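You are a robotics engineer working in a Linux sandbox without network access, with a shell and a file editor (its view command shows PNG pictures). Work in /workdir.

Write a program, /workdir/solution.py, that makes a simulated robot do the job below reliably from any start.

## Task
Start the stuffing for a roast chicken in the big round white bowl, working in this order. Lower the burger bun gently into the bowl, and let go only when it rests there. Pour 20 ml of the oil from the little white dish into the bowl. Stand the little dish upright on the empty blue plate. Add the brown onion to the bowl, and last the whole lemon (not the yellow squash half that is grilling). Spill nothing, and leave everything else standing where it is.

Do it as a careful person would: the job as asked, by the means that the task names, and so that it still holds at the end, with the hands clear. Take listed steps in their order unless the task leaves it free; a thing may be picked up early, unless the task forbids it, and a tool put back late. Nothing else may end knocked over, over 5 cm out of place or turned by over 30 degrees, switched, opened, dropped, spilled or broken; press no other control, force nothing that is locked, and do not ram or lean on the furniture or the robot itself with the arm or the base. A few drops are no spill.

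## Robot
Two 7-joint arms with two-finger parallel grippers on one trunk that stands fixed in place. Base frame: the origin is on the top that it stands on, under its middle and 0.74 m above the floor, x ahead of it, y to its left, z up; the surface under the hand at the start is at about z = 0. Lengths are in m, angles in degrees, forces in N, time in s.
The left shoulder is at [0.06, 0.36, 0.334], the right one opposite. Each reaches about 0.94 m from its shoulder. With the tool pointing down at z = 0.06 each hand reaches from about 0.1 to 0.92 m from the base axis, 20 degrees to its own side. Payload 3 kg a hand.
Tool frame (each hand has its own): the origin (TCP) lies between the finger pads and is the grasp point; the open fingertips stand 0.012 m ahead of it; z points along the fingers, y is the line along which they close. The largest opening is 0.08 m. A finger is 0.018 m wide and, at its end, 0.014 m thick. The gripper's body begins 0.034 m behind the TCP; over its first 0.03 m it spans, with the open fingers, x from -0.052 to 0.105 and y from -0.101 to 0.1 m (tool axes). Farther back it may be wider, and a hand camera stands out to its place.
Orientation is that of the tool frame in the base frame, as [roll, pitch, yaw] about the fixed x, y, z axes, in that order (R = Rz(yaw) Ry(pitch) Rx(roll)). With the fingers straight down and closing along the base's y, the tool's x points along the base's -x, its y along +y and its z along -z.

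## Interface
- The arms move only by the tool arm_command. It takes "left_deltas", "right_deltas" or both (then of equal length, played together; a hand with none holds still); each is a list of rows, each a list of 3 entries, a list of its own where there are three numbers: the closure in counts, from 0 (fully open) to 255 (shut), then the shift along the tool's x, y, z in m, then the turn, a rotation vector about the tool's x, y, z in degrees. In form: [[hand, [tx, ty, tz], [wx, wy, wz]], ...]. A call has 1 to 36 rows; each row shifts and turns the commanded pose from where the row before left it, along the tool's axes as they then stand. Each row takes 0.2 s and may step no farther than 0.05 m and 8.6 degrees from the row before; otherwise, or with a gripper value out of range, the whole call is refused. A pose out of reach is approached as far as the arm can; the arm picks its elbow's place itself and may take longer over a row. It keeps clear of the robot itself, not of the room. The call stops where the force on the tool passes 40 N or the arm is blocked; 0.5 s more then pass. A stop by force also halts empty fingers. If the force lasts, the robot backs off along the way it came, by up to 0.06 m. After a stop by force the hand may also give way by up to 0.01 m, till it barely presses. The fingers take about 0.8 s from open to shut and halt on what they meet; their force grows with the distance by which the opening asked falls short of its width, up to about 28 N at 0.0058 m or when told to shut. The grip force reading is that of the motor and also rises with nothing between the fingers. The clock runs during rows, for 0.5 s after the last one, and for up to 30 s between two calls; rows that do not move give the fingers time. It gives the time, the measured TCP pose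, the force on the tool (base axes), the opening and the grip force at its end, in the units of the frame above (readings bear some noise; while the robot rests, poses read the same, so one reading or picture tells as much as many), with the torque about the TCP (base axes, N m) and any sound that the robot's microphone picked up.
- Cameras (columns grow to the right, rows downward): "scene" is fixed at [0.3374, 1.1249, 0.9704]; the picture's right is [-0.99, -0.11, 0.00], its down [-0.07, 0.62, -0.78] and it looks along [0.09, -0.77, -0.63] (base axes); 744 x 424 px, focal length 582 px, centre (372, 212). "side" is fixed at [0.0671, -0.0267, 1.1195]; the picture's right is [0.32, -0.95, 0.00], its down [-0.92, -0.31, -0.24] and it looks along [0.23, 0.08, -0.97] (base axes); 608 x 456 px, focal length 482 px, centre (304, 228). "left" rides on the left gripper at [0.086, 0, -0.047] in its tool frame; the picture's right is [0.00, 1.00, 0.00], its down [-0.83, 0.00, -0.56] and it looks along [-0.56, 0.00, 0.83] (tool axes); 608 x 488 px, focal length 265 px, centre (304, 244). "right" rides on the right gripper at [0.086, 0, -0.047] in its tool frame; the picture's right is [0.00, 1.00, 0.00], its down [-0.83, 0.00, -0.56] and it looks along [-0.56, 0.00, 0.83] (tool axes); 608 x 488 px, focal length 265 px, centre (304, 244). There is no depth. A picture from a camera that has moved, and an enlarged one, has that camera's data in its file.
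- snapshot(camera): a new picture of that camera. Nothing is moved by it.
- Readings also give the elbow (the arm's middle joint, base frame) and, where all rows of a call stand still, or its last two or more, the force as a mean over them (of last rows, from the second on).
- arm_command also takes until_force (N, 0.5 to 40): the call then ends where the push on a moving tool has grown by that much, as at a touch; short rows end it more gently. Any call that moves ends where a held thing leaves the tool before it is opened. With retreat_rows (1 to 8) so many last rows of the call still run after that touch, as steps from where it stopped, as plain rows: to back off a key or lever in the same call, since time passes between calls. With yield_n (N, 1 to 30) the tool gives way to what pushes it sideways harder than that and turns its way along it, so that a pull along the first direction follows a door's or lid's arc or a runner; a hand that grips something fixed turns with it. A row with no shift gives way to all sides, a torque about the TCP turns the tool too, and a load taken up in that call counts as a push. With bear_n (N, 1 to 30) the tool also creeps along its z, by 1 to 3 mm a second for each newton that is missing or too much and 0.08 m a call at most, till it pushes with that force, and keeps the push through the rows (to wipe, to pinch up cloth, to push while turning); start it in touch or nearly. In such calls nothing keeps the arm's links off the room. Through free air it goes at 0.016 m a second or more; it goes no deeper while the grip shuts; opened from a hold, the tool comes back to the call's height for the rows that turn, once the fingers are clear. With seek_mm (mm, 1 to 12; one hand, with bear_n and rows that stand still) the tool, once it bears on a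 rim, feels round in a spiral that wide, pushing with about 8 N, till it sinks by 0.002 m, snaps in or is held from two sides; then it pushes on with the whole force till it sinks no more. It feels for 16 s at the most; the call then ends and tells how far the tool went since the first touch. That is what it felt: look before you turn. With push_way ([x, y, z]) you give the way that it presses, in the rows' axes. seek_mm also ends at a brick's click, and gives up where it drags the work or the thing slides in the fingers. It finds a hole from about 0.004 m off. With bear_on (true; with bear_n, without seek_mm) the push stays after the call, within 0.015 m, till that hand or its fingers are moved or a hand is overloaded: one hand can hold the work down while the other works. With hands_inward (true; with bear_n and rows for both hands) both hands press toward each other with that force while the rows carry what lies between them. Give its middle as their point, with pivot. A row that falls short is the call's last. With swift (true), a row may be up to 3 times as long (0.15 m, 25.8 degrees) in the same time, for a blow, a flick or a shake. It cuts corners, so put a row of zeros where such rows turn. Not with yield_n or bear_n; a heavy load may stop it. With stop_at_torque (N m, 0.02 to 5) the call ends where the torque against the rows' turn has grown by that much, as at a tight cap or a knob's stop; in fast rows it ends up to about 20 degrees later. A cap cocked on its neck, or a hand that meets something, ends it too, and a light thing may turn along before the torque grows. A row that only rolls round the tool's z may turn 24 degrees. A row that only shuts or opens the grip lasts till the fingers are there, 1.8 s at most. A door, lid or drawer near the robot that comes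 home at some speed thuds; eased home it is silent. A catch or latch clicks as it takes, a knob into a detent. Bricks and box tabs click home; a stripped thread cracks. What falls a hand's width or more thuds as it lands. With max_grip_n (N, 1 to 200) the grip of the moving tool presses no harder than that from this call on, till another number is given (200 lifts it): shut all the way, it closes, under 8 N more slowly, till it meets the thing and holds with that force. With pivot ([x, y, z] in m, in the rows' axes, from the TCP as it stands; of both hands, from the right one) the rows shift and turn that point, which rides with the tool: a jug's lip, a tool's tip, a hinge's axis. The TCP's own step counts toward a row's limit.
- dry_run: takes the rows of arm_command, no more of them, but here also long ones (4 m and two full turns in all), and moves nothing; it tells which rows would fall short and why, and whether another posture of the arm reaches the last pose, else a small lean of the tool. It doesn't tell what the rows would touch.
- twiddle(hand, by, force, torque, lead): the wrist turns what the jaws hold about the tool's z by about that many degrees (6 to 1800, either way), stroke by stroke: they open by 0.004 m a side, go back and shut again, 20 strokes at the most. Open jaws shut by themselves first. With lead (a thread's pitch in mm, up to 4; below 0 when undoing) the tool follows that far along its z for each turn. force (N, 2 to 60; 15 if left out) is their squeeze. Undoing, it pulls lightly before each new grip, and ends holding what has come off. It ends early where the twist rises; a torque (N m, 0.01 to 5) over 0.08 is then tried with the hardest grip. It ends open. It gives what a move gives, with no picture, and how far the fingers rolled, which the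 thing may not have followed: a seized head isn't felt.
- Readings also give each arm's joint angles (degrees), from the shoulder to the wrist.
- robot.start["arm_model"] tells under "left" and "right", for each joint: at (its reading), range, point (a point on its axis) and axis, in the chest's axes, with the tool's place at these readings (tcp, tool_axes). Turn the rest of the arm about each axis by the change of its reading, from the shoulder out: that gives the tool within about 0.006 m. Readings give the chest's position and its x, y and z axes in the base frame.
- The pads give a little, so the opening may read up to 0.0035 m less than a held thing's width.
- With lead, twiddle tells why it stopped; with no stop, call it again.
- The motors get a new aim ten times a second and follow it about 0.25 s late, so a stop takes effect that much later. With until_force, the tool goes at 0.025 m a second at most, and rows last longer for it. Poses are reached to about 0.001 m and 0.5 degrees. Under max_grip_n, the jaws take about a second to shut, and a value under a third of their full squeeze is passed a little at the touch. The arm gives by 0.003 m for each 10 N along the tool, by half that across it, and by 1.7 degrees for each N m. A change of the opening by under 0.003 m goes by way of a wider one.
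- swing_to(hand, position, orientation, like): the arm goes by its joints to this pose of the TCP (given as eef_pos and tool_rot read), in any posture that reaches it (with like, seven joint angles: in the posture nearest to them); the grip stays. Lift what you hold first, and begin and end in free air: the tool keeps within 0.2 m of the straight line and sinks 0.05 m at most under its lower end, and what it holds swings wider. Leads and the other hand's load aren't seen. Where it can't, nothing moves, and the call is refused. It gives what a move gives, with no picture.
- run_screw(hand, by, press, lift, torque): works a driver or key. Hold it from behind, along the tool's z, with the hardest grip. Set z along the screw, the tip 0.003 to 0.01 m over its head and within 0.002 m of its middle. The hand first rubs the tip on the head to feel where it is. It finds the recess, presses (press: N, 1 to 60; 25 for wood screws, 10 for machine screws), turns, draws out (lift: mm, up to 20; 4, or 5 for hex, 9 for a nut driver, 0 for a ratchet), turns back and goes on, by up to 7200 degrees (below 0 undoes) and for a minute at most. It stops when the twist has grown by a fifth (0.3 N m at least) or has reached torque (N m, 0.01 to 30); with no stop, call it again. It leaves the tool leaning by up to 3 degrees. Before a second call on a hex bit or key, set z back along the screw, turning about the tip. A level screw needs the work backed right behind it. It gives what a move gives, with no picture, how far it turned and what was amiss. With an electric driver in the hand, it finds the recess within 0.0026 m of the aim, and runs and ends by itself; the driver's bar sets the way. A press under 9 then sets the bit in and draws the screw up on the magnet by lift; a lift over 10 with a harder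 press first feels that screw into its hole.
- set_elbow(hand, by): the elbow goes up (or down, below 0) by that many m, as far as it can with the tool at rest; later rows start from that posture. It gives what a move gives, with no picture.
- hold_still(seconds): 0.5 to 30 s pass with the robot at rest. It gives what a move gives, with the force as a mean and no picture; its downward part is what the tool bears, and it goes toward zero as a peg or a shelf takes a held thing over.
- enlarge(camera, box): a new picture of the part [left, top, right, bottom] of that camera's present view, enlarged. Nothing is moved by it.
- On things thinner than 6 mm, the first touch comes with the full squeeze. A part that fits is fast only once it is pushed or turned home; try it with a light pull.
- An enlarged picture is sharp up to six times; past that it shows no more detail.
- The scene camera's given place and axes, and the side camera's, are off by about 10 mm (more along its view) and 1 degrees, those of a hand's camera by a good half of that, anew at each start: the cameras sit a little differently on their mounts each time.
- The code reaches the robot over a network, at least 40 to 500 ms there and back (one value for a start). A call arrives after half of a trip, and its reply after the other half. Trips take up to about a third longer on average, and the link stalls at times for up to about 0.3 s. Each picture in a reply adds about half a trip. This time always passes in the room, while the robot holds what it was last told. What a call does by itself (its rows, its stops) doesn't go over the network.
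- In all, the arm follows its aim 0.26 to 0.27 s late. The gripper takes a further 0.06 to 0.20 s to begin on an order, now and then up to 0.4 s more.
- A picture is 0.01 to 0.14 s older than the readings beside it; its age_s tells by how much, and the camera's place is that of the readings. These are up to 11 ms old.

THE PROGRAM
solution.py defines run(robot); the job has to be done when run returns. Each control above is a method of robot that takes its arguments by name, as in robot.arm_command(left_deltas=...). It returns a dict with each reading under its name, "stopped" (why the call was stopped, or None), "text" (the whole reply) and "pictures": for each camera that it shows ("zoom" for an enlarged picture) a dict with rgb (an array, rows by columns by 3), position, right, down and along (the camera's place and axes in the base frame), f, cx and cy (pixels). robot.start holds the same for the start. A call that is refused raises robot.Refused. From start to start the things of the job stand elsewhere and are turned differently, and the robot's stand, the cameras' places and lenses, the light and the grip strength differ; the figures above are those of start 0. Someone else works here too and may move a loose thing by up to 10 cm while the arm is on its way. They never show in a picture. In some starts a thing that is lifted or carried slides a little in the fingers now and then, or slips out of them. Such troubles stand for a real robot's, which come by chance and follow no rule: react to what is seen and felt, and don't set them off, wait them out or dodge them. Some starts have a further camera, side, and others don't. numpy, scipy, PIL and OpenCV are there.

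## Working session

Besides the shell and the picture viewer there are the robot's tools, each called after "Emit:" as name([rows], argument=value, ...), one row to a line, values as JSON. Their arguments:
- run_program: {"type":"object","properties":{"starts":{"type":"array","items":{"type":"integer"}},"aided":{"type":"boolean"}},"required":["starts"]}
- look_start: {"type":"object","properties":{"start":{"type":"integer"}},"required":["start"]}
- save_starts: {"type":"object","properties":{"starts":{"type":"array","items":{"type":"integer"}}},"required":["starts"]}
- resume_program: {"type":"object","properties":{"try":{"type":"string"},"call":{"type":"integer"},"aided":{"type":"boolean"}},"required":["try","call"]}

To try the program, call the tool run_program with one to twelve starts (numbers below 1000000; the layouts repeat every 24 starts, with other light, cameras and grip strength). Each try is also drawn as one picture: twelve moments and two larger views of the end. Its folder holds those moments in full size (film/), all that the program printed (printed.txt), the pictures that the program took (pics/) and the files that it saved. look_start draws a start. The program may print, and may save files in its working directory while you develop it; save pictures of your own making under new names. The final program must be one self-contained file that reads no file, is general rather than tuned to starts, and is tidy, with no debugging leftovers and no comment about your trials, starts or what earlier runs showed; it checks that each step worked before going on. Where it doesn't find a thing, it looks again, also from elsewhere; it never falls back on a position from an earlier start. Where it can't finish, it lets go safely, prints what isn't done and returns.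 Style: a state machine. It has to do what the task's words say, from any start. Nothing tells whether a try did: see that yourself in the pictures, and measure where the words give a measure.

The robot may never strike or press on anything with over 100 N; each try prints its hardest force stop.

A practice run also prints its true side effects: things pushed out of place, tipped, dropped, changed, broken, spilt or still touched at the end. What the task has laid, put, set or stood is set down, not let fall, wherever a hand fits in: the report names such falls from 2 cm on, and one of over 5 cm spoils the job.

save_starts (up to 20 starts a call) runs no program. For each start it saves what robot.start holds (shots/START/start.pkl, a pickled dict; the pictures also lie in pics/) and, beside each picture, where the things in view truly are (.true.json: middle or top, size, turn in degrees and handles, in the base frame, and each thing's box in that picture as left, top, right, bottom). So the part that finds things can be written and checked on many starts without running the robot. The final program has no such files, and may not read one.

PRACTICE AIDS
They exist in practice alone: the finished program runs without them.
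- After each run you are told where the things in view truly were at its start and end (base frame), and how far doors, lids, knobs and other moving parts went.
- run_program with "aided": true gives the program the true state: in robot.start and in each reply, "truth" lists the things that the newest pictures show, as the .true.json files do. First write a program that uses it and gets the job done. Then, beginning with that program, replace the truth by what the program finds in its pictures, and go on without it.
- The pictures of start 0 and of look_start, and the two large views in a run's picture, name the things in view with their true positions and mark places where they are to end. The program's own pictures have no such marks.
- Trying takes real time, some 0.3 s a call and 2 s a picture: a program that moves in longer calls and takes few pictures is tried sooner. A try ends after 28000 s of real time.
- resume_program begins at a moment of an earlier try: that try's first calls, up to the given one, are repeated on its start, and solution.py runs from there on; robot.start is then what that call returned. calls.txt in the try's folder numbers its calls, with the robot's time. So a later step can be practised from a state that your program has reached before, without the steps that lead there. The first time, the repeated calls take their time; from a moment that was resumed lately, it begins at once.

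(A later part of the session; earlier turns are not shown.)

```bash
cd /workdir; cat dev/src/h_job.py
```

```text
# ---------------------------------------------------------------- the job

SURVEY = {"left": [(15, 0.58, 0.46, 0, 20), (45, 0.55, 0.46, 0, 25), (30, 0.38, 0.46, 0, 30),
                   (-5, 0.38, 0.46, 0, 30), (0, 0.62, 0.48, 165, 0), (28, 0.66, 0.46, 150, 0)],
          "right": [(12, 0.36, 0.46, 0, 30), (-25, 0.42, 0.46, 0, 30), (0, 0.58, 0.46, 0, 20),
                    (35, 0.58, 0.46, 0, 22), (20, 0.64, 0.46, 140, 0), (-14, 0.6, 0.5, 165, 0)]}
ASIDE = {"left": (-20, 0.47, 0.5, 105, -5), "right": (-35, 0.47, 0.5, 110, -5)}
STEPS = {"bun": "the bun is not in the bowl", "oil": "the oil is not poured", "dish": "the dish is not on the plate",
         "onion": "the onion is not in the bowl", "lemon": "the lemon is not in the bowl"}
BRISK, STEADY, SLOW = (0.047, 8.0), (0.025, 5.0), (0.008, 2.0)      # paces: m and degrees a row
GENTLE, CREEP = (0.002, 1.0), (0.0012, 0.8)
SOFT_SQUEEZES = (1.0, 1.0, 1.15, 1.3, 1.5, 1.5, 1.65, 1.65, 1.8)    # shares of the grip's force, tried in turn
OIL_WANTED = 20.0               # ml
MOVED = 0.012                   # a thing that is seen farther than this from its place has been moved
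HAND_OVER, HOPELESS = 3.0, 8.0  # costs: of a route that is better left to the other hand, of one not worth trying
MOST_STATES, MOST_SETBACKS = 100, 7


class Setback(Exception):
    """A step did not go as planned."""


class Job:
    """The state machine: each state is a method that returns the next one."""

    def __init__(self, robot):
        self.robot = robot
        self.arms = [Arm(robot.start, name) for name in HANDS]
        self.eyes = {arm: Eye(robot.start["pictures"][arm.name], arm.pose) for arm in self.arms}
        aside = [arm.imagined(arm.around(*ASIDE[arm.name])) for arm in self.arms]
        self.robot_parts = {arm.name: robot_parts(arm, other) for arm, other in zip(self.arms, aside[::-1])}
        self.room = {"table": Post(np.zeros(3), 9.0, 0.0)}
        self.todo, self.mishaps, self.setbacks = list(STEPS), [], 0
        self.dish_fell = self.pour_begun = False
        self.shunned = []            # the poses from which a look or a grip has just failed
        self.arm, self.held, self.route = self.arms[0], None, None
        self.oil_readings, self.oil_to_keep, self.tilt = [], None, np.median(TILT_TO_KEEP[1])

    def run(self):
        state = self.survey
        for turn in itertools.count():
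            if turn >= MOST_STATES or self.setbacks >= MOST_SETBACKS:
                state = self.give_up
            try:
                state = state()
            except (Setback, ValueError, self.robot.Refused) as trouble:
                print(f"{state.__name__}: {trouble}")
                self.setbacks += 1
                state = None if state == self.give_up else self.recover
            if state is None:
                break
        print("Not done: " + "; ".join(STEPS[step] for step in self.todo) if self.todo else "All steps are done.")
        if self.mishaps:
            print("Amiss: " + "; ".join(dict.fromkeys(self.mishaps)))

    # ---- moving

    def note(self, reply):
        for arm in self.arms:
            arm.read(reply)
        return reply

    def play(self, ways, pace=BRISK, eased=False, **options):
        """Lead arms through their poses together; tells why the robot stopped early, if it did."""
        ways = {arm: way or [arm.aim] for arm, way in ways.items()}
        rows = {arm: arm.rows(arm.aim, way, arm.opening, *pace, eased) for arm, way in ways.items()}
        count = max(len(each) for each in rows.values())
        for each in rows.values():
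            each += [[each[-1][0], [0.0] * 3, [0.0] * 3]] * (count - len(each))
        for first in range(0, count, 36):
            deltas = {arm.name + "_deltas": each[first:first + 36] for arm, each in rows.items()}
            stopped = self.note(self.robot.arm_command(**deltas, **options))["stopped"]
            if stopped:
                break
        for arm, way in ways.items():
            short = length(arm.pose[:3] - way[-1][:3]) > 0.01 or np.abs(axes(arm.pose) - axes(way[-1])).max() > 0.06
            stopped = stopped or ("the arm fell short" if short else None)
            arm.aim = arm.pose if stopped else way[-1]
        self.check_hold(stopped)
        return stopped

    def move(self, way, pace=BRISK, eased=False, **options):
        stopped = self.play({self.arm: list(way)}, pace, eased, **options)
        if stopped:
            raise Setback(stopped)

    def feel(self, way, force, pace=CREEP):
        """Go slowly until something is touched; tells whether that happened."""
        return bool(self.play({self.arm: list(way)}, pace, until_force=force))

    def rest(self, seconds=0.5):
        """Stand still; tells the mean upward force on the working hand."""
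        reply = self.note(self.robot.hold_still(seconds=seconds))
        for arm in self.arms:
            arm.aim = arm.pose
        self.check_hold()
        return reply[self.arm.name + "_mean force"][2]

    def swing(self, arm, goal):
        """Take an empty hand up clear of the table, then by its joints to a high pose, the elbow up."""
        if np.abs(goal - arm.aim).max() < 1 and length(goal[:3] - arm.aim[:3]) < 0.01:
            return
        if arm.aim[2] < HIGH - 0.03:
            above = np.r_[arm.over(arm.aim[:3])[:3], arm.aim[3], 0.0, 0.0]
            self.play({arm: way_over(arm, above, hand_balls(WIDEST), self.obstacles(arm))})
        if arm.pose[2] < HIGH - 0.08:
            raise Setback("the hand did not come clear of the table")
        turn = Rotation.from_matrix(axes(goal)).as_euler("xyz", degrees=True)
        like = np.degrees(arm.imagined(goal).joints)
        self.note(self.robot.swing_to(hand=arm.name, position=goal[:3].tolist(), orientation=turn.tolist(),
                                      like=like.tolist()))
        arm.aim = arm.pose

    def stand_aside(self, arm):
        self.swing(arm, arm.around(*ASIDE[arm.name]))

    def obstacles(self, arm, *without):
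        return [each for name, each in self.room.items() if name not in without] + self.robot_parts[arm.name]

    def balls(self):
        if self.held:
            return np.r_[hand_balls(self.arm.gap), self.held.balls()]
        return hand_balls(self.arm.opening)

    def travel(self, goal):
        way = way_over(self.arm, goal, self.balls(), self.obstacles(self.arm))
        self.move(way, STEADY if self.held else BRISK, eased=True)

    # ---- gripping

    def squeeze(self, name):
        """Shut the fingers on a thing; tells whether they came snug, if need be by pressing a little harder."""
        arm, grip = self.arm, GRIPS[name]
        if name == "dish":
            arm.opening = 0.005          # so that its thin wall is not met with the full squeeze
            self.play({arm: []}, max_grip_n=grip.force)
        arm.opening = 0.0
        for share in SOFT_SQUEEZES if name == "bun" else (1.0, 1.0):
            self.play({arm: []}, max_grip_n=share * grip.force)
            self.rest(1.5)
            if grip.thinnest < arm.gap < grip.snug:
                return True
        return False

    def take(self, name):
        """Take hold of the thing between the fingers; where they catch too deep, try again a little farther back."""
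        for _ in range(3):
            if self.squeeze(name):
                self.held = Held(self.room.pop(name), self.arm.pose)
                return
            if name != "dish" or self.arm.gap < GRIPS[name].thinnest:
                break
            self.arm.opening = GRIPS[name].opening
            self.play({self.arm: []})
            self.move([backed(self.arm.aim, 0.0015)], CREEP)
        raise Setback(f"the fingers did not shut snugly on the {name}")

    def check_hold(self, stopped=None):
        if self.held and (self.arm.gap < GRIPS[self.held.name].thinnest or "left the tool" in (stopped or "")):
            lost = self.let_go()
            self.dish_fell = lost == "dish"
            self.mishaps.append(f"the {lost} slipped out of the fingers" + ", so oil may be spilt" * self.dish_fell)
            raise Setback(f"the {lost} is not between the fingers")

    def let_go(self):
        """Note the held thing as lying where it is; tells its name."""
        held, self.held = self.held, None
        self.room[held.name] = held.thing(self.arm.pose)
        if held.name == "dish":
            self.settle_dish()
        return held.name

    def settle_dish(self):
        """Note the dish as standing upright, on the plate or on the table."""
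        dish = self.room["dish"]
        dish.at[2], dish.axis = PLATE_FLOOR * self.at_goal("dish"), UP

    def set_down(self, pose):
        """Lower the held thing about to this pose until it is borne, open the fingers and draw back."""
        arm = self.arm
        if not (self.feel([shifted(pose, 0.012 * UP)], 2.0, SLOW) or self.feel([shifted(pose, -0.03 * UP)], 2.0)):
            raise Setback(f"the {self.held.name} did not come to rest")
        arm.opening = min(GRIPS[self.let_go()].opening, arm.gap + 0.016)
        self.move([])
        self.move([backed(arm.aim, 0.04)], SLOW)
        self.move([shifted(arm.aim, 0.09 * UP)], STEADY)

    # ---- looking

    def view(self, arm):
        view = View(self.robot.snapshot(camera=arm.name)["pictures"][arm.name], self.eyes[arm], arm.gap)
        if self.held and arm is self.arm:
            self.held.watch(view)
        return view

    def look(self, name):
        """Find a thing again, with the working hand's camera or else the other; tells how it has moved."""
        self.rest()
        known = self.room[name]
        for arm in sorted(self.arms, key=lambda arm: arm is not self.arm):
            view = self.view(arm)
            seen = find_again(view, known)
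            if seen:
                moved = known.take_in(seen, view.position)
                for rider in self.riders(name):
                    self.room[rider].at[:2] += moved[:2]
                if name == "dish":
                    self.oil_readings += [oil_in(view, dish) for dish in (seen, fit_dish(view, seen))]
                return moved
        return None

    def gauge_oil(self):
        """From the last two looks into the dish, tell how much oil has to stay in it, and the tilt for that."""
        readings = [oil for oil in self.oil_readings[-4:] if oil is not None]
        if len(readings) < 2:
            raise Setback("the oil in the dish is not to be seen")
        self.oil_to_keep = np.median(readings) - OIL_WANTED
        self.tilt = np.interp(self.oil_to_keep, *TILT_TO_KEEP)

    def seek(self, name):
        """Look for a thing from higher up, and from other sides."""
        start = self.arm.aim
        high = np.r_[self.arm.over(start[:3])[:2], 0.36, start[3:]]
        turn = 50.0 * np.sign(self.arm.over(start[:3])[3] + 45.0 * self.arm.inward - start[3])
        for pose in (high, high + [0, 0, 0, turn, 0, 0], high + [0, 0, 0.06, 2 * turn, 0, 0]):
            self.travel(pose)
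            if self.look(name) is not None:
                return
        raise Setback(f"the {name} is not in sight")

    def riders(self, name):
        """What goes along when this thing is moved."""
        if name == "bun":
            return ["can"] if self.room["bun"].at[2] > 0.1 else []
        return [each for each in GRIPS if each not in self.todo and GOALS[each] == name]

    def at_goal(self, name):
        return apart(self.room[name].at, self.room[GOALS[name]].at) < 0.7 * RIMS[GOALS[name]][0]

    # ---- planning

    def onward(self, held):
        """The stations that a held thing still has to go to: the target and what else is met there, and the routes."""
        bowl = self.room["bowl"]
        if held.name == "bun":
            yield ("bowl", "table"), lay_routes(held, bowl)
        elif held.name == "dish":
            if "oil" in self.todo:
                yield ("bowl", "bun"), pour_routes(held, bowl, self.room["bun"], self.tilt)
            yield ("plate", "table"), stand_routes(held, self.room["plate"])
        else:
            inside = self.riders("bowl")
            yield ("bowl", *inside), add_routes(held, bowl, [self.room[food] for food in inside])

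    def costs(self, arm, routes, balls, *met):
        cost = effort(arm, routes, balls, self.obstacles(arm, *met))
        for off in (routes[:, 0] - pose for pose in self.shunned):
            cost += np.exp(-length(off[:, :3]) / 0.05 - np.abs(wrap(off[:, 3])) / 40)
        return cost

    def grip_costs(self, arm, name):
        """The routes to a thing and their costs for an arm, with what follows counted in."""
        thing = self.room[name]
        routes, dislike = grip_routes(thing)
        balls, sides = hand_balls(GRIPS[name].opening), np.sign(routes[:, -1, 5])
        cost = self.costs(arm, routes, balls, name, *self.riders(name)) + dislike
        for side in np.unique(sides):
            for met, (further, against) in self.onward(Held(thing, routes[sides == side][0, -1])):
                there = arm.imagined(arm.over(self.room[met[0]].at))
                cost[sides == side] += min(HAND_OVER, np.min(self.costs(there, further, balls, name, *met) + against))
        return routes, cost

    def reachable(self, routes, cost):
        """The cheapest route that the robot itself says it can follow, or None."""
        arm, cost = self.arm, cost.copy()
        for _ in range(10):
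            route = arm.unwound_routes(routes[cost.argmin()])
            if cost.min() > HOPELESS:
                break
            way = way_over(arm, route[0], self.balls(), self.obstacles(arm)) + list(route[1:])
            rows = arm.rows(arm.aim, way, arm.opening, 0.12, 24.0)[:36]
            if "every row is in reach" in self.robot.dry_run(**{arm.name + "_deltas": rows})["text"]:
                return route
            cost += 2 * np.exp(-(length(wrap(routes[:, 0, 3:] - route[0, 3:])) / 25) ** 2)
        return None

    def approach(self, name, route):
        """Go to the route's first two poses and look from each; gives the rest, or None if the thing has moved."""
        self.travel(route[0])
        moved = self.look(name)
        if moved is not None and length(moved) < MOVED:
            route[:, :3] += moved
            self.move(route[1:2], STEADY, eased=True)
            moved = self.look(name)
            if moved is not None and length(moved) < MOVED:
                return route[1:] + np.r_[moved, 0, 0, 0]
            self.move(route[:1], STEADY, eased=True)
            if moved is None and (moved := self.look(name)) is not None and length(moved) < MOVED:
                self.move(route[1:2], STEADY, eased=True)
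                return route[1:] + np.r_[moved, 0, 0, 0]
        if moved is None:
            self.shunned.append(route[0])
            self.seek(name)
        return None

    def renewed(self):
        """The last poses of the chosen route, for the dish as it sits in the fingers now."""
        routes = self.arm.unwound_routes(next(self.onward(self.held))[1][0])[:, -len(self.route):]
        return routes[np.abs(routes[:, -1, 3] - self.route[-1, 3]).argmin()]

    # ---- states

    def survey(self):
        """Look over the table with both hands, each time from a little elsewhere; find the things and the clutter."""
        views = {arm: [] for arm in self.arms}
        elsewhere = np.array([0, 0.03, 0, 12, 4]) * (0, 1, -1)[self.setbacks % 3]
        for arm in self.arms:
            arm.opening = WIDEST
        self.play({arm: [at_height(arm.aim, max(HIGH, arm.aim[2]))] for arm in self.arms})
        for k in range(len(SURVEY["left"])):
            self.play({arm: [arm.around(*SURVEY[arm.name][k] + elsewhere)] for arm in self.arms})
            for arm in self.arms:
                views[arm].append(self.view(arm))
        for arm in self.arms:
            self.eyes[arm].shift += shift_by_pads(views[arm])
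        views = sum(views.values(), [])
        for view in views:
            view.place()
        sightings = {name: seen for name in SHAPES if (seen := agreed(views, name))}
        found = reconcile(sightings, list(self.eyes.values())) if sightings else {}
        for view in views:
            view.place()
        for name in FOODS:
            if name not in found and "bowl" in found and (thing := find_in_bowl(views, name, found["bowl"])):
                found[name] = thing
        missing = [name for name in SHAPES if name not in found and (name in self.todo or name not in GRIPS)]
        if missing:
            raise Setback("not found: " + ", ".join(missing))
        self.room.update(found)
        self.room["clutter"] = Clutter(views, [self.room[name] for name in SHAPES])
        self.settle_dish()
        bun = self.room["bun"]
        if bun.at[2] > 0.1:
            self.room["can"] = Post(bun.at.copy(), 0.033, bun.at[2] - bun.shape.seat)
        return self.next_step

    def next_step(self):
        if not self.todo:
            return self.finish
        step = self.todo[0]
        if self.held:
            return self.carry
        if step != "oil" and self.at_goal(step) and not self.dish_fell:
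            self.todo.remove(step)
            return self.next_step
        return self.pick

    def pick(self):
        name = "dish" if self.todo[0] == "oil" else self.todo[0]
        at = self.room[name].at
        self.arm = arm = min(self.arms, key=lambda arm: self.grip_costs(arm.imagined(arm.over(at)), name)[1].min())
        self.stand_aside(self.arms[arm is self.arms[0]])
        self.swing(arm, arm.over(at))
        arm.opening = GRIPS[name].opening
        if self.look(name) is None:
            self.seek(name)
        planned = self.reachable(*self.grip_costs(arm, name))
        if planned is None:
            raise Setback(f"no way to the {name} is clear and in reach")
        route = self.approach(name, planned)
        if route is None:
            return self.pick
        self.shunned.append(planned[0])
        if self.todo[0] == "oil" and not self.pour_begun:
            self.gauge_oil()
        self.feel(route, 4.0, SLOW)
        if length(arm.pose[:3] - route[-1, :3]) > 0.005:
            raise Setback(f"something was touched on the way to the {name}")
        self.take(name)
        gap = arm.gap
        self.move([self.held.lifted()], SLOW, eased=True)
        if name == "dish":
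            self.view(arm)
            if self.held.offset[2] - self.held.gripped[0][2] > 0.007 or arm.gap > gap + 0.0012:
                return self.put_back
        self.shunned.clear()
        return self.next_step

    def put_back(self):
        """Return the held thing to where it was taken from."""
        held = self.held
        self.travel(held.lifted())
        self.set_down(held.taken_at)
        self.room[held.name].at[2] = held.taken_from[2]
        return self.next_step

    def carry(self):
        """Bring the held thing close over its next station."""
        met, (routes, dislike) = next(self.onward(self.held))
        planned = self.reachable(routes, self.costs(self.arm, routes, self.balls(), *met) + dislike)
        if planned is None:
            return self.hand_over
        self.route = self.approach(met[0], planned)
        if self.route is None:
            return self.carry
        return {"bun": self.lay_bun, "oil": self.pour, "dish": self.stand_dish}.get(self.todo[0], self.add)

    def hand_over(self):
        """The station is out of this hand's reach: set the thing down where the other hand can take it."""
        self.setbacks += 1
        routes, dislike = table_routes(self.held)
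        route = self.reachable(routes, self.costs(self.arm, routes, self.balls(), "table") + dislike)
        if route is None or self.held.name == "bun":
            return self.put_back
        self.travel(route[0])
        self.set_down(route[-1])
        return self.next_step

    def lay_bun(self):
        """Lower the bun until the bowl bears it, and only then open the fingers."""
        arm, bowl = self.arm, self.room["bowl"]
        self.feel(self.route[1:], 2.0)
        for _ in range(4):
            if self.rest(2.5) > -0.1:
                break
            self.feel([shifted(arm.aim, -0.003 * UP)], 2.0)
        else:
            raise Setback("the bowl did not take the bun's weight")
        upper = axes(arm.aim)[:, 1] * np.sign(axes(arm.aim)[2, 1])
        self.let_go()
        toward_hand = heading(bearing(arm.aim[:3] - bowl.at))
        self.room["bun"] = Thing("bun", bowl.at + 0.033 * toward_hand + 0.036 * UP, doubt=0.01)
        for arm.opening in np.arange(arm.gap + 0.007, 0.052, 0.007):
            self.move([shifted(arm.aim, 0.0035 * upper)])       # the lower finger stays where it is, off the wall
        self.move([backed(arm.aim, 0.04)], GENTLE)
        self.move([backed(arm.aim, 0.13)], STEADY)
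        return self.inspect

    def pour(self):
        """Tilt the dish until only the oil that is to stay fits in it, right it, and see what is left."""
        route, self.pour_begun = self.renewed(), True
        self.move(route[:2], SLOW)
        self.move(route[2:3], GENTLE)
        self.view(self.arm)
        self.move(self.renewed()[3:], GENTLE)
        self.rest(13.0)
        self.move(route[1::-1], (0.008, 3.0))
        self.rest(2.0)
        self.view(self.arm)
        left = self.held.oil
        if left is not None and left > max(self.oil_to_keep, TILT_TO_KEEP[0][0]) + 4.0:
            self.tilt += np.interp(self.oil_to_keep, *TILT_TO_KEEP) - np.interp(left, *TILT_TO_KEEP)
            return self.pour
        if left is None or not -7.0 < left - self.oil_to_keep <= 4.0:
            self.mishaps.append(f"the oil that is left does not show that {OIL_WANTED:.0f} ml were poured")
        self.todo.remove("oil")
        return self.next_step

    def stand_dish(self):
        self.set_down(self.renewed()[-1])
        self.dish_fell = False
        return self.inspect

    def add(self):
        self.set_down(self.route[-1])
        return self.inspect

    def inspect(self):
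        """See where the thing has come to rest."""
        if self.look(self.todo[0]) is None:
            self.seek(self.todo[0])
        return self.next_step

    def recover(self):
        """Get clear of things after a setback; what is no longer held is looked for anew."""
        arm = self.arm
        self.rest()
        if not self.held and arm.opening < 0.01:
            arm.opening = min(WIDEST, max(arm.gap, 0.004) + 0.016)
            self.play({arm: []})
        if arm.aim[2] < 0.25:
            self.play({arm: [backed(arm.aim, 0.04), shifted(backed(arm.aim, 0.04), 0.06 * UP)]}, SLOW)
        if self.held:
            return self.next_step
        for arm in self.arms:
            self.stand_aside(arm)
        for arm in self.arms:
            self.swing(arm, arm.around(*SURVEY[arm.name][0]))
        return self.survey

    def give_up(self):
        """Set down what is held: where it was taken, or else straight below the hand."""
        if self.held:
            with contextlib.suppress(Setback):
                self.put_back()
        if self.held:
            self.set_down(at_height(self.arm.aim, 0.03))
        return self.finish()

    def finish(self):
        for arm in self.arms:
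            self.stand_aside(arm)


def run(robot):
    Job(robot).run()
```

View /workdir/runs/050_start4790/film.png

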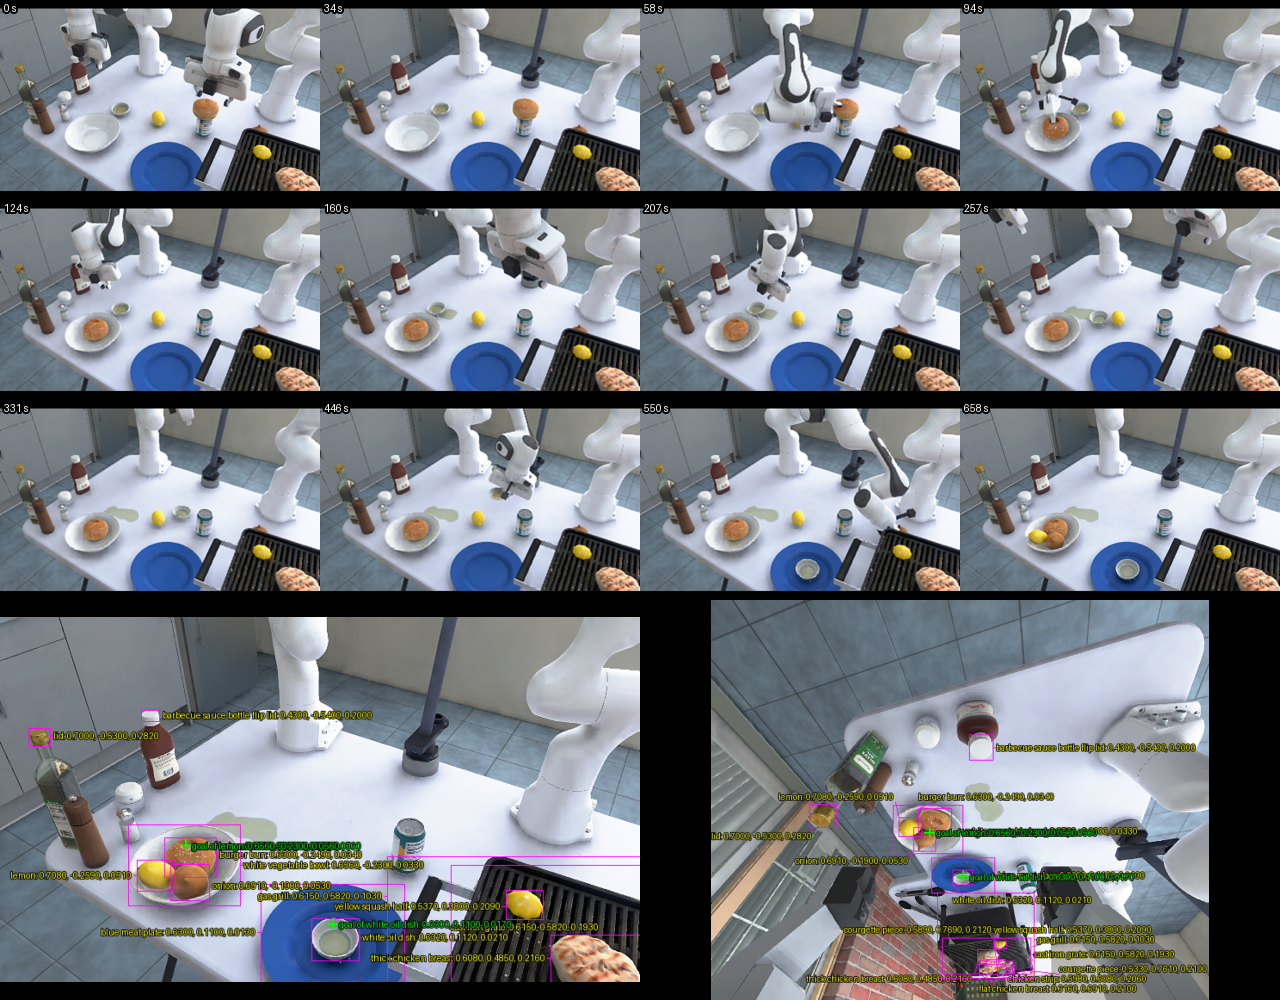

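View /workdir/runs/050_start6311/film.png

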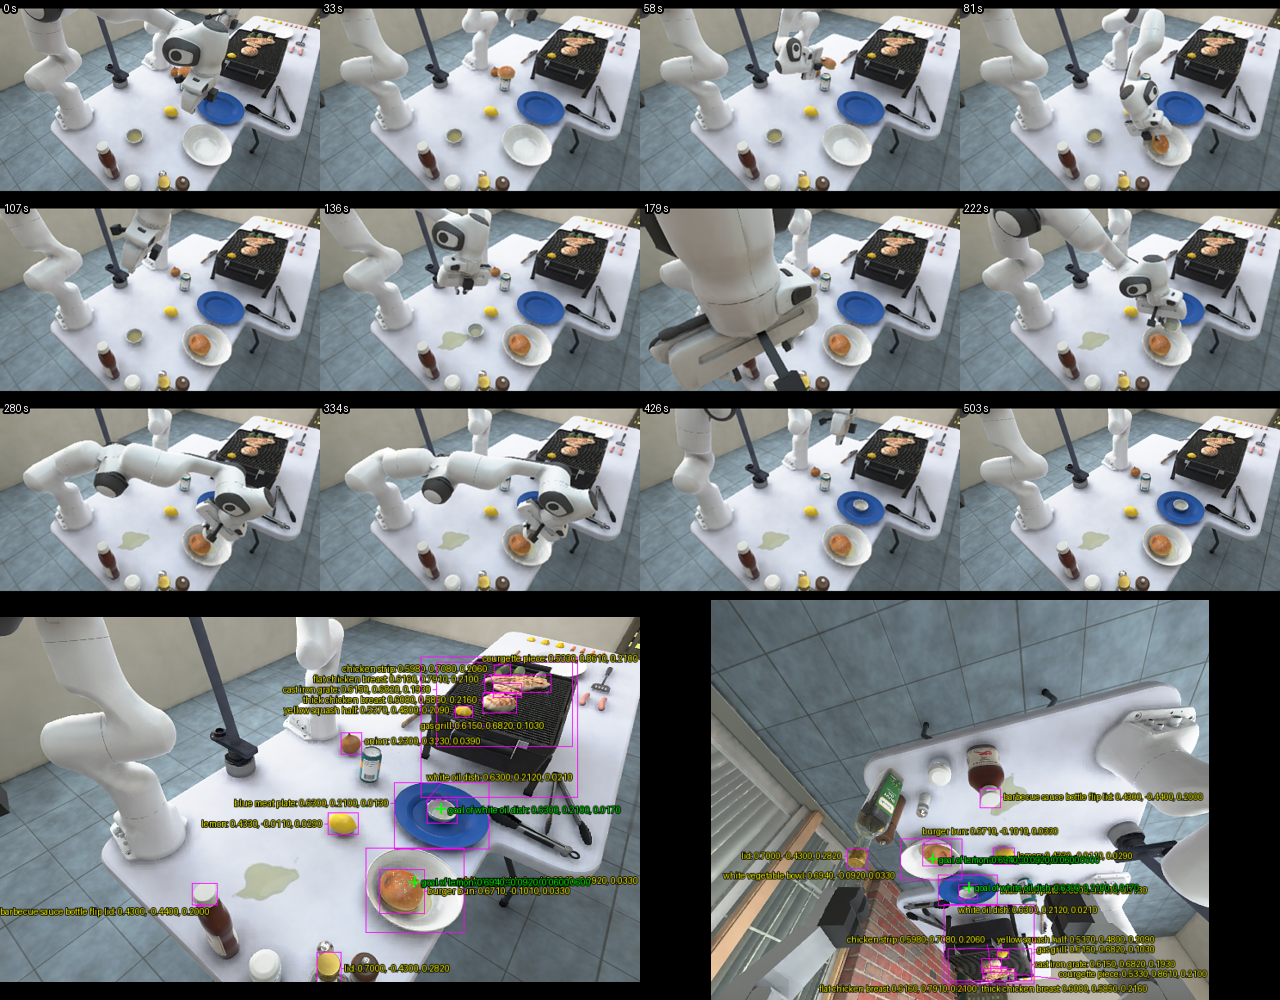

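```bash
cd /workdir; cat dev/src/a_head.py dev/src/g_plan.py
```

```text
"""Start the stuffing: bun into the bowl, 20 ml of oil, dish onto the plate, then onion and lemon.

A pose is [x, y, z, yaw, pitch, roll] of the tool; with all three angles zero the fingers point
straight down and close along the base's y. Lengths are in m, angles in degrees.
"""
import contextlib
import copy
import itertools
from collections import namedtuple

import cv2
import numpy as np
from scipy import ndimage
from scipy.optimize import least_squares
from scipy.spatial.transform import Rotation

HANDS = ("left", "right")
UP = np.array([0.0, 0.0, 1.0])
DOWNWARD = np.diag([-1.0, 1.0, -1.0])
WIDEST = 0.08                   # the open gripper
HIGH = 0.46                     # a hand at this height is clear of everything on the table



# ---------------------------------------------------------------- planning

Grip = namedtuple("Grip", "opening force snug thinnest standoff")     # snug: the widest gap of a good hold
GRIPS = {"bun": Grip(0.068, 3.0, 0.026, 0.01, 0.05), "dish": Grip(0.02, 8.0, 0.0065, 0.0012, 0.035),
         "onion": Grip(0.08, 15.0, 0.078, 0.055, 0.055), "lemon": Grip(0.08, 15.0, 0.075, 0.042, 0.05)}
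AROUND = np.arange(0.0, 360.0, 10.0)
PITCHES = (0.0, -20.0, 20.0)
ONION_GRIPS = ((42.0, 0.007), (32.0, 0.011), (-22.0, 0.015), (0.0, 0.018))     # pitch, and the room left for its tip
RIM_LEAN = 16.0                 # the slope of the dish's wall
MOST_RIM_LEAN = 22.0            # leaning more, the gripper's body would come lower than the dish's foot
TILT_TO_KEEP = ((4.0, 10.0, 15.0, 24.0, 35.0), (43.0, 36.1, 31.3, 25.0, 19.0))      # ml, and the tilt that keeps them
SLIPS = ((0.0, 0), (0.004, 0), (0.008, 0), (0.012, 0), (0.01, 8), (0.01, 16), (0.01, 24), (0.009, 33))     # m, degrees
PLATE_FLOOR = 0.006
WRIST_BEND = 5                  # the joint that reads zero when the hand is in line with the forearm
LAY_STEPS = ((60, 0.05, 0.22), (55, 0.055, 0.135), (50, 0.055, 0.09), (40, 0.056, 0.079), (30, 0.058, 0.071))


def hand_balls(gap):
    """Fingers, body, camera and wrist as balls (x, y, z, radius) in the tool frame."""
    fingers = [(x, side * (gap / 2 + size), z, size) for side in (-1, 1) for x in (-0.003, 0.003)
               for z, size in ((0.005, 0.007), (-0.005, 0.007), (-0.015, 0.01), (-0.026, 0.013))]
    palm = [(x, y, -0.05, 0.016) for x in (-0.008, 0.008) for y in np.linspace(-0.086, 0.086, 9)]
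    body = [(0.0, y, -0.075, 0.032) for y in np.linspace(-0.072, 0.072, 5)]
    rest = [(-0.036, 0.0, -0.062, 0.018), (0.084, 0.0, -0.056, 0.028), (0.05, 0.0, -0.08, 0.025),
            (0.0, 0.0, -0.125, 0.045), (0.0, 0.0, -0.17, 0.05), (0.0, 0.0, -0.22, 0.06)]
    return np.array(fingers + palm + body + rest)


class Held:
    """A thing in a hand, placed in the tool frame."""

    def __init__(self, thing, pose):
        self.name, self.shape, self.side = thing.name, thing.shape, np.sign(pose[5])
        self.taken_at, self.taken_from, self.oil = pose, thing.at, None
        self.offset, self.axis = self.gripped = (thing.at - pose[:3]) @ axes(pose), thing.axis @ axes(pose)

    def thing(self, pose):
        return Thing(self.name, pose[:3] + axes(pose) @ self.offset, axes(pose) @ self.axis, doubt=0.01)

    def lifted(self):
        """The pose that it is lifted to: for round foods back along the way in, for the others straight up."""
        return backed(self.taken_at, 0.11) if self.name in ("onion", "lemon") else shifted(self.taken_at, 0.08 * UP)

    def slipped(self, view, slide, droop):
        """The thing as it would be after sliding along the fingers and drooping about their tips."""
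        (offset, axis), tip = self.gripped, 0.012 * UP
        turn = Rotation.from_euler("x", droop * np.sign(offset[1]), degrees=True)
        offset, axis = tip + turn.apply(offset + slide * UP - tip), turn.apply(axis)
        return Thing(self.name, view.tcp + view.tool @ offset, view.tool @ axis)

    def watch(self, view):
        """Follow a dish's slides and its oil in the hand's picture, then mark what the held thing hides."""
        if self.name == "dish":
            dish = max((fit_dish(view, self.slipped(view, *slip)) for slip in SLIPS), key=lambda fit: fit.quality)
            self.oil = None
            if dish.quality > 0.68:
                self.offset, self.axis = (dish.at - view.tcp) @ view.tool, dish.axis @ view.tool
                self.oil = oil_in(view, dish)
        view.hide(self.balls()[:, :3])

    def upright(self, yaw, tilt=0.0):
        """The tool's angles at which the dish stands upright, or tilts away from the fingers."""
        x, y, z = DOWNWARD @ self.axis
        lean = min(self.side * np.degrees(np.arctan2(y, z)) - tilt, MOST_RIM_LEAN)
        return [yaw, -np.degrees(np.arcsin(x)), self.side * lean]

    def pose_with(self, point, at, angles):
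        """The tool pose with these angles that brings a point of the tool frame to a place."""
        pose = np.r_[at, angles]
        return shifted(pose, -axes(pose) @ point)

    def balls(self):
        """Points on its surface, as balls of no size."""
        spokes = spokes_about(self.axis, 30.0)
        points = np.concatenate([self.offset + z * self.axis + r * spokes for r, z in self.shape.outline])
        return np.c_[points, np.zeros(len(points))]


def clearances(obstacles, poses, balls):
    """The least room between the balls and each obstacle, for each pose."""
    points = poses[..., None, :3] + balls[:, :3] @ axes(poses).swapaxes(-1, -2)
    return np.stack([(each.distance(points) - balls[:, 3]).min(-1) for each in obstacles], -1)


def effort(arm, routes, balls, obstacles):
    """How awkward each route is for an arm: close to things, to its joints' ends, a straight wrist or its reach."""
    routes = arm.unwound_routes(routes)
    joints, worst = np.tile(arm.joints, (len(routes), 1)), np.zeros(len(routes))
    for poses in arm.between(arm.aim, routes[:, 0], np.linspace(0, 1, 9)[1:]).swapaxes(0, 1):
        joints = arm.follow(joints, poses)[0]
    for poses in routes.swapaxes(0, 1):
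        joints, miss, points = arm.follow(joints, poses, 6)
        forearm = points[:, 3:4] + np.linspace(0, 1, 4)[:, None] * (points[:, 4:5] - points[:, 3:4])
        room = np.minimum(clearances(obstacles, poses, balls),
                          np.stack([each.distance(forearm).min(1) - 0.07 for each in obstacles], -1))
        spare = np.c_[np.minimum(joints - arm.low, arm.high - joints), joints[:, WRIST_BEND]]
        stretch = length(points[:, 4] - arm.shoulder)
        worst = np.maximum(worst, np.exp(-room / 0.01).sum(1) + np.exp(-spare / 0.12).sum(1)
                           + np.exp((stretch - 0.71) / 0.015) + miss / 0.004)
    return worst + np.abs(routes[:, 0, 3] - arm.aim[3]) / 2000


def way_over(arm, goal, balls, obstacles):
    """Up, across and down to the goal, as low as is clear; it may bow inward and slant away from the other arm."""
    def raised(pose):
        away = pose[:3] - arm.shoulder * [1, -1, 1]
        rise = max(0.0, z - pose[2])
        return shifted(pose, rise * UP + slant * min(rise, 0.12) * (length(away[:2]) < 0.32) * heading(bearing(away)))

    near_start, near_goal = clearances(obstacles, np.array([arm.aim, goal]), balls) - 0.005
    tried = []
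    for z, bow, slant in itertools.product(np.arange(0.2, HIGH + 0.02, 0.03), (0.0, 0.08, 0.15), (0.0, 0.5, 1.0)):
        middle = arm.between(raised(arm.aim), raised(goal), [0.5])[0]
        middle[:3] -= bow * (apart(middle, arm.shoulder) > 0.58) * heading(bearing(middle[:3] - arm.shoulder))
        way = np.array([arm.aim, raised(arm.aim), middle, raised(goal), goal])
        poses = arm.between(way[:-1], way[1:], np.linspace(0, 1, 12)).reshape(-1, 6)
        steps = np.diff(poses, axis=0, prepend=poses[:1])
        gone = np.cumsum(length(steps[:, :2]) + 0.002 * length(steps[:, 3:]))[:, None]
        needed = np.minimum(near_start + 0.2 * gone, near_goal + 0.2 * (gone[-1] - gone))
        lack = np.max(np.minimum(needed, 0.045) - clearances(obstacles, poses, balls))
        tried.append((max(lack, 0.0) + 0.02 * z, way if bow else np.delete(way, 2, 0)))
        if lack <= 0:
            break
    way = min(tried, key=lambda each: each[0])[1]
    return [pose for last, pose in zip(way, way[1:]) if np.abs(pose - last).max() > 0.001]


def grip_routes(thing):
    """Ways in to take hold of a thing, and what speaks against each."""
    middle = np.r_[thing.at[:2], thing.shape.seat if thing.at[2] < thing.shape.seat + 0.01 else thing.at[2]]
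    if thing.name == "bun":
        grips = [(leaning(middle + 0.003 * UP - 0.041 * heading(toward), toward, 78.0, side), 0.0)
                 for toward in AROUND for side in (-1, 1)]
    elif thing.name == "dish":
        wall = thing.at + 0.0178 * UP
        grips = [(backed(leaning(wall - 0.0376 * heading(toward), toward, RIM_LEAN, side), 0.012), 0.0)
                 for toward in AROUND for side in (-1, 1)]
    elif thing.name == "onion":
        grips = [(backed(np.r_[middle, yaw, pitch, 0.0], back), 100 * (back - 0.007))
                 for yaw in AROUND for pitch, back in ONION_GRIPS]
    else:
        grips = [(backed(np.r_[middle, bearing(thing.axis) + skew, pitch, 0.0], 0.002),
                  (wrap(2 * skew) / 70) ** 2 + abs(pitch) / 100)
                 for skew in AROUND if abs(wrap(2 * skew)) <= 80 for pitch in PITCHES]
    routes = [[backed(grip, 0.11), backed(grip, GRIPS[thing.name].standoff), grip] for grip, _ in grips]
    return np.array(routes), np.array([dislike for _, dislike in grips])


def lay_routes(held, bowl):
    """Ways down into the bowl with the bun: the hand rights itself as it sinks, to clear the rim."""
    return np.array([[leaning(bowl.at - out * heading(toward) + z * UP, toward, lean, held.side)
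                      for lean, out, z in LAY_STEPS] for toward in AROUND]), 0.0


def pour_routes(held, bowl, bun, tilt):
    """Ways to bring the dish's lip over the free part of the bowl and to tilt the dish about it."""
    routes, dislike = [], []
    free = heading(bearing(bowl.at - bun.at))
    for toward in AROUND:
        yaw = toward - 90.0 * held.side
        level = axes(np.r_[np.zeros(3), held.upright(yaw)])
        lip = held.offset + (0.03 * UP + held.shape.radius * heading(toward)) @ level
        spot = bowl.at + 0.042 * free - 0.008 * heading(toward)
        routes.append([held.pose_with(lip, spot + z * UP, held.upright(yaw, angle))
                       for z, angle in ((0.19, 0.0), (0.11, 0.0), (0.105, 17.0), (0.102, tilt - 5.0), (0.1, tilt))])
        dislike.append((apart(spot - held.shape.radius * heading(toward), bowl.at) / 0.1) ** 2)
    return np.array(routes), np.array(dislike)


def stand_routes(held, plate):
    """Ways down onto the middle of the plate with the dish."""
    return np.array([[held.pose_with(held.offset, plate.at + z * UP, held.upright(yaw))
                      for z in (0.14, 0.06, PLATE_FLOOR)] for yaw in AROUND]), 0.0


def table_routes(held):
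    """Ways down onto the table between the arms, where either hand can take the thing again."""
    middle = np.array([0.4, 0.0, held.shape.seat])
    offsets = [np.array([x, y, 0.0]) for x in np.linspace(-0.12, 0.12, 7) for y in np.linspace(-0.24, 0.24, 13)]
    ends = [(offset, [yaw, *held.taken_at[4:]]) for offset in offsets for yaw in AROUND[::4]]
    routes = [[held.pose_with(held.offset, middle + offset + z * UP, angles) for z in (0.08, 0.0)]
              for offset, angles in ends]
    return np.array(routes), np.array([length(offset) for offset, _ in ends])


def add_routes(held, bowl, contents):
    """Ways down into the bowl with a round food, ending where it or the open hand would touch."""
    spots = [bowl.at + out * heading(angle) + 0.16 * UP for out in (0.02, 0.04, 0.052, 0.064) for angle in AROUND[::2]]
    poses = np.array([held.pose_with(held.offset, spot, [yaw, pitch, 0.0])
                      for spot in spots for yaw in AROUND[::2] for pitch in PITCHES])
    balls = np.r_[held.balls()[::2], hand_balls(min(WIDEST, 2 * held.shape.radius + 0.01))]
    for _ in range(7):
        poses[:, 2] -= clearances([bowl] + contents, poses, balls).min(1)
    middles = poses[:, :3] + axes(poses) @ held.offset - bowl.at
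    dislike = middles[:, 2] / 0.011 + np.abs(poses[:, 4]) / 150
    if len(contents) == 1:          # keep to one side of the free part, to leave room for the last food
        aside = np.abs(wrap(bearing(middles) - bearing(bowl.at - contents[0].at)))
        dislike += 2 * (aside / 32.0 - 1.0) ** 2
    best = np.argsort(dislike)[:400]
    return (np.array([[at_height(pose, 0.2), shifted(pose, 0.035 * UP), pose] for pose in poses[best]]),
            dislike[best] - dislike.min())
```

```bash
cd /workdir; sed -n 1,5p runs/050_start4790/calls.txt | cut -c1-250; grep -n "" runs/050_start4790/calls.txt | awk -F: '$1>=55 && $1<=95' | cut -c1-220; echo; grep -n "left the tool\|stopped" runs/050_start4790/calls.txt runs/050_start6311/calls.txt | cut -c1-300; ls runs/050_start4790/pics | head -100 | tr '\n' ' '
```

```text
1 1.5 s arm_command
2 3.5 s arm_command
3 3.7 s snapshot
4 4.1 s snapshot
5 6.5 s arm_command
55:55 108.8 s arm_command
56:56 110.8 s arm_command
57:57 112.1 s hold_still
58:58 112.3 s snapshot
59:59 115.4 s arm_command
60:60 117.6 s swing_to
61:61 118.9 s hold_still
62:62 119.2 s snapshot
63:63 120.0 s dry_run
64:64 124.5 s arm_command
65:65 125.7 s hold_still
66:66 126.0 s snapshot
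67:67 128.2 s arm_command
68:68 129.4 s hold_still
69:69 129.7 s snapshot
70:70 132.3 s arm_command
71:71 134.1 s arm_command
72:72 135.8 s arm_command
73:73 138.1 s hold_still
74:74 141.2 s arm_command
75:75 142.4 s hold_still
76:76 143.6 s arm_command
77:77 147.2 s arm_command
78:78 149.4 s arm_command
79:79 152.9 s swing_to
80:80 156.4 s swing_to
81:81 160.1 s swing_to
82:82 161.7 s arm_command
83:83 163.0 s arm_command
84:84 163.2 s snapshot
85:85 163.7 s snapshot
86:86 166.1 s arm_command
87:87 166.3 s snapshot
88:88 166.8 s snapshot
89:89 170.1 s arm_command
90:90 170.4 s snapshot
91:91 170.8 s snapshot
92:92 173.3 s arm_command
93:93 173.6 s snapshot
94:94 174.0 s snapshot
95:95 179.4 s arm_command

000_left.json 000_left.png 000_right.json 000_right.png 000_scene.json 000_scene.png 000_side.json 000_side.png 003_left.json 003_left.png 004_right.json 004_right.png 007_left.json 007_left.png 008_right.json 008_right.png 010_left.json 010_left.png 011_right.json 011_right.png 014_left.json 014_left.png 015_right.json 015_right.png 018_left.json 018_left.png 019_right.json 019_right.png 021_left.json 021_left.png 022_right.json 022_right.png 028_right.json 028_right.png 033_right.json 033_right.png 037_right.json 037_right.png 052_right.json 052_right.png 053_left.json 053_left.png 057_right.json 057_right.png 058_left.json 058_left.png 073_right.json 073_right.png 078_right.json 078_right.png 083_right.json 083_right.png 086_right.json 086_right.png 105_left.json 105_left.png 106_right.json 106_right.png 108_left.json 108_left.png 109_right.json 109_right.png 112_left.json 112_left.png 113_right.json 113_right.png 115_left.json 115_left.png 116_right.json 116_right.png 119_left.json 119_left.png 120_right.json 120_right.png 122_left.json 122_left.png 123_right.json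 123_right.png 128_right.json 128_right.png 133_right.json 133_right.png 136_right.json 136_right.png 143_right.json 143_right.png 157_left.json 157_left.png 158_right.json 158_right.png 160_left.json 160_left.png 161_right.json 161_right.png 163_left.json 163_left.png 164_right.json 164_right.png 167_left.json 167_left.png 
```

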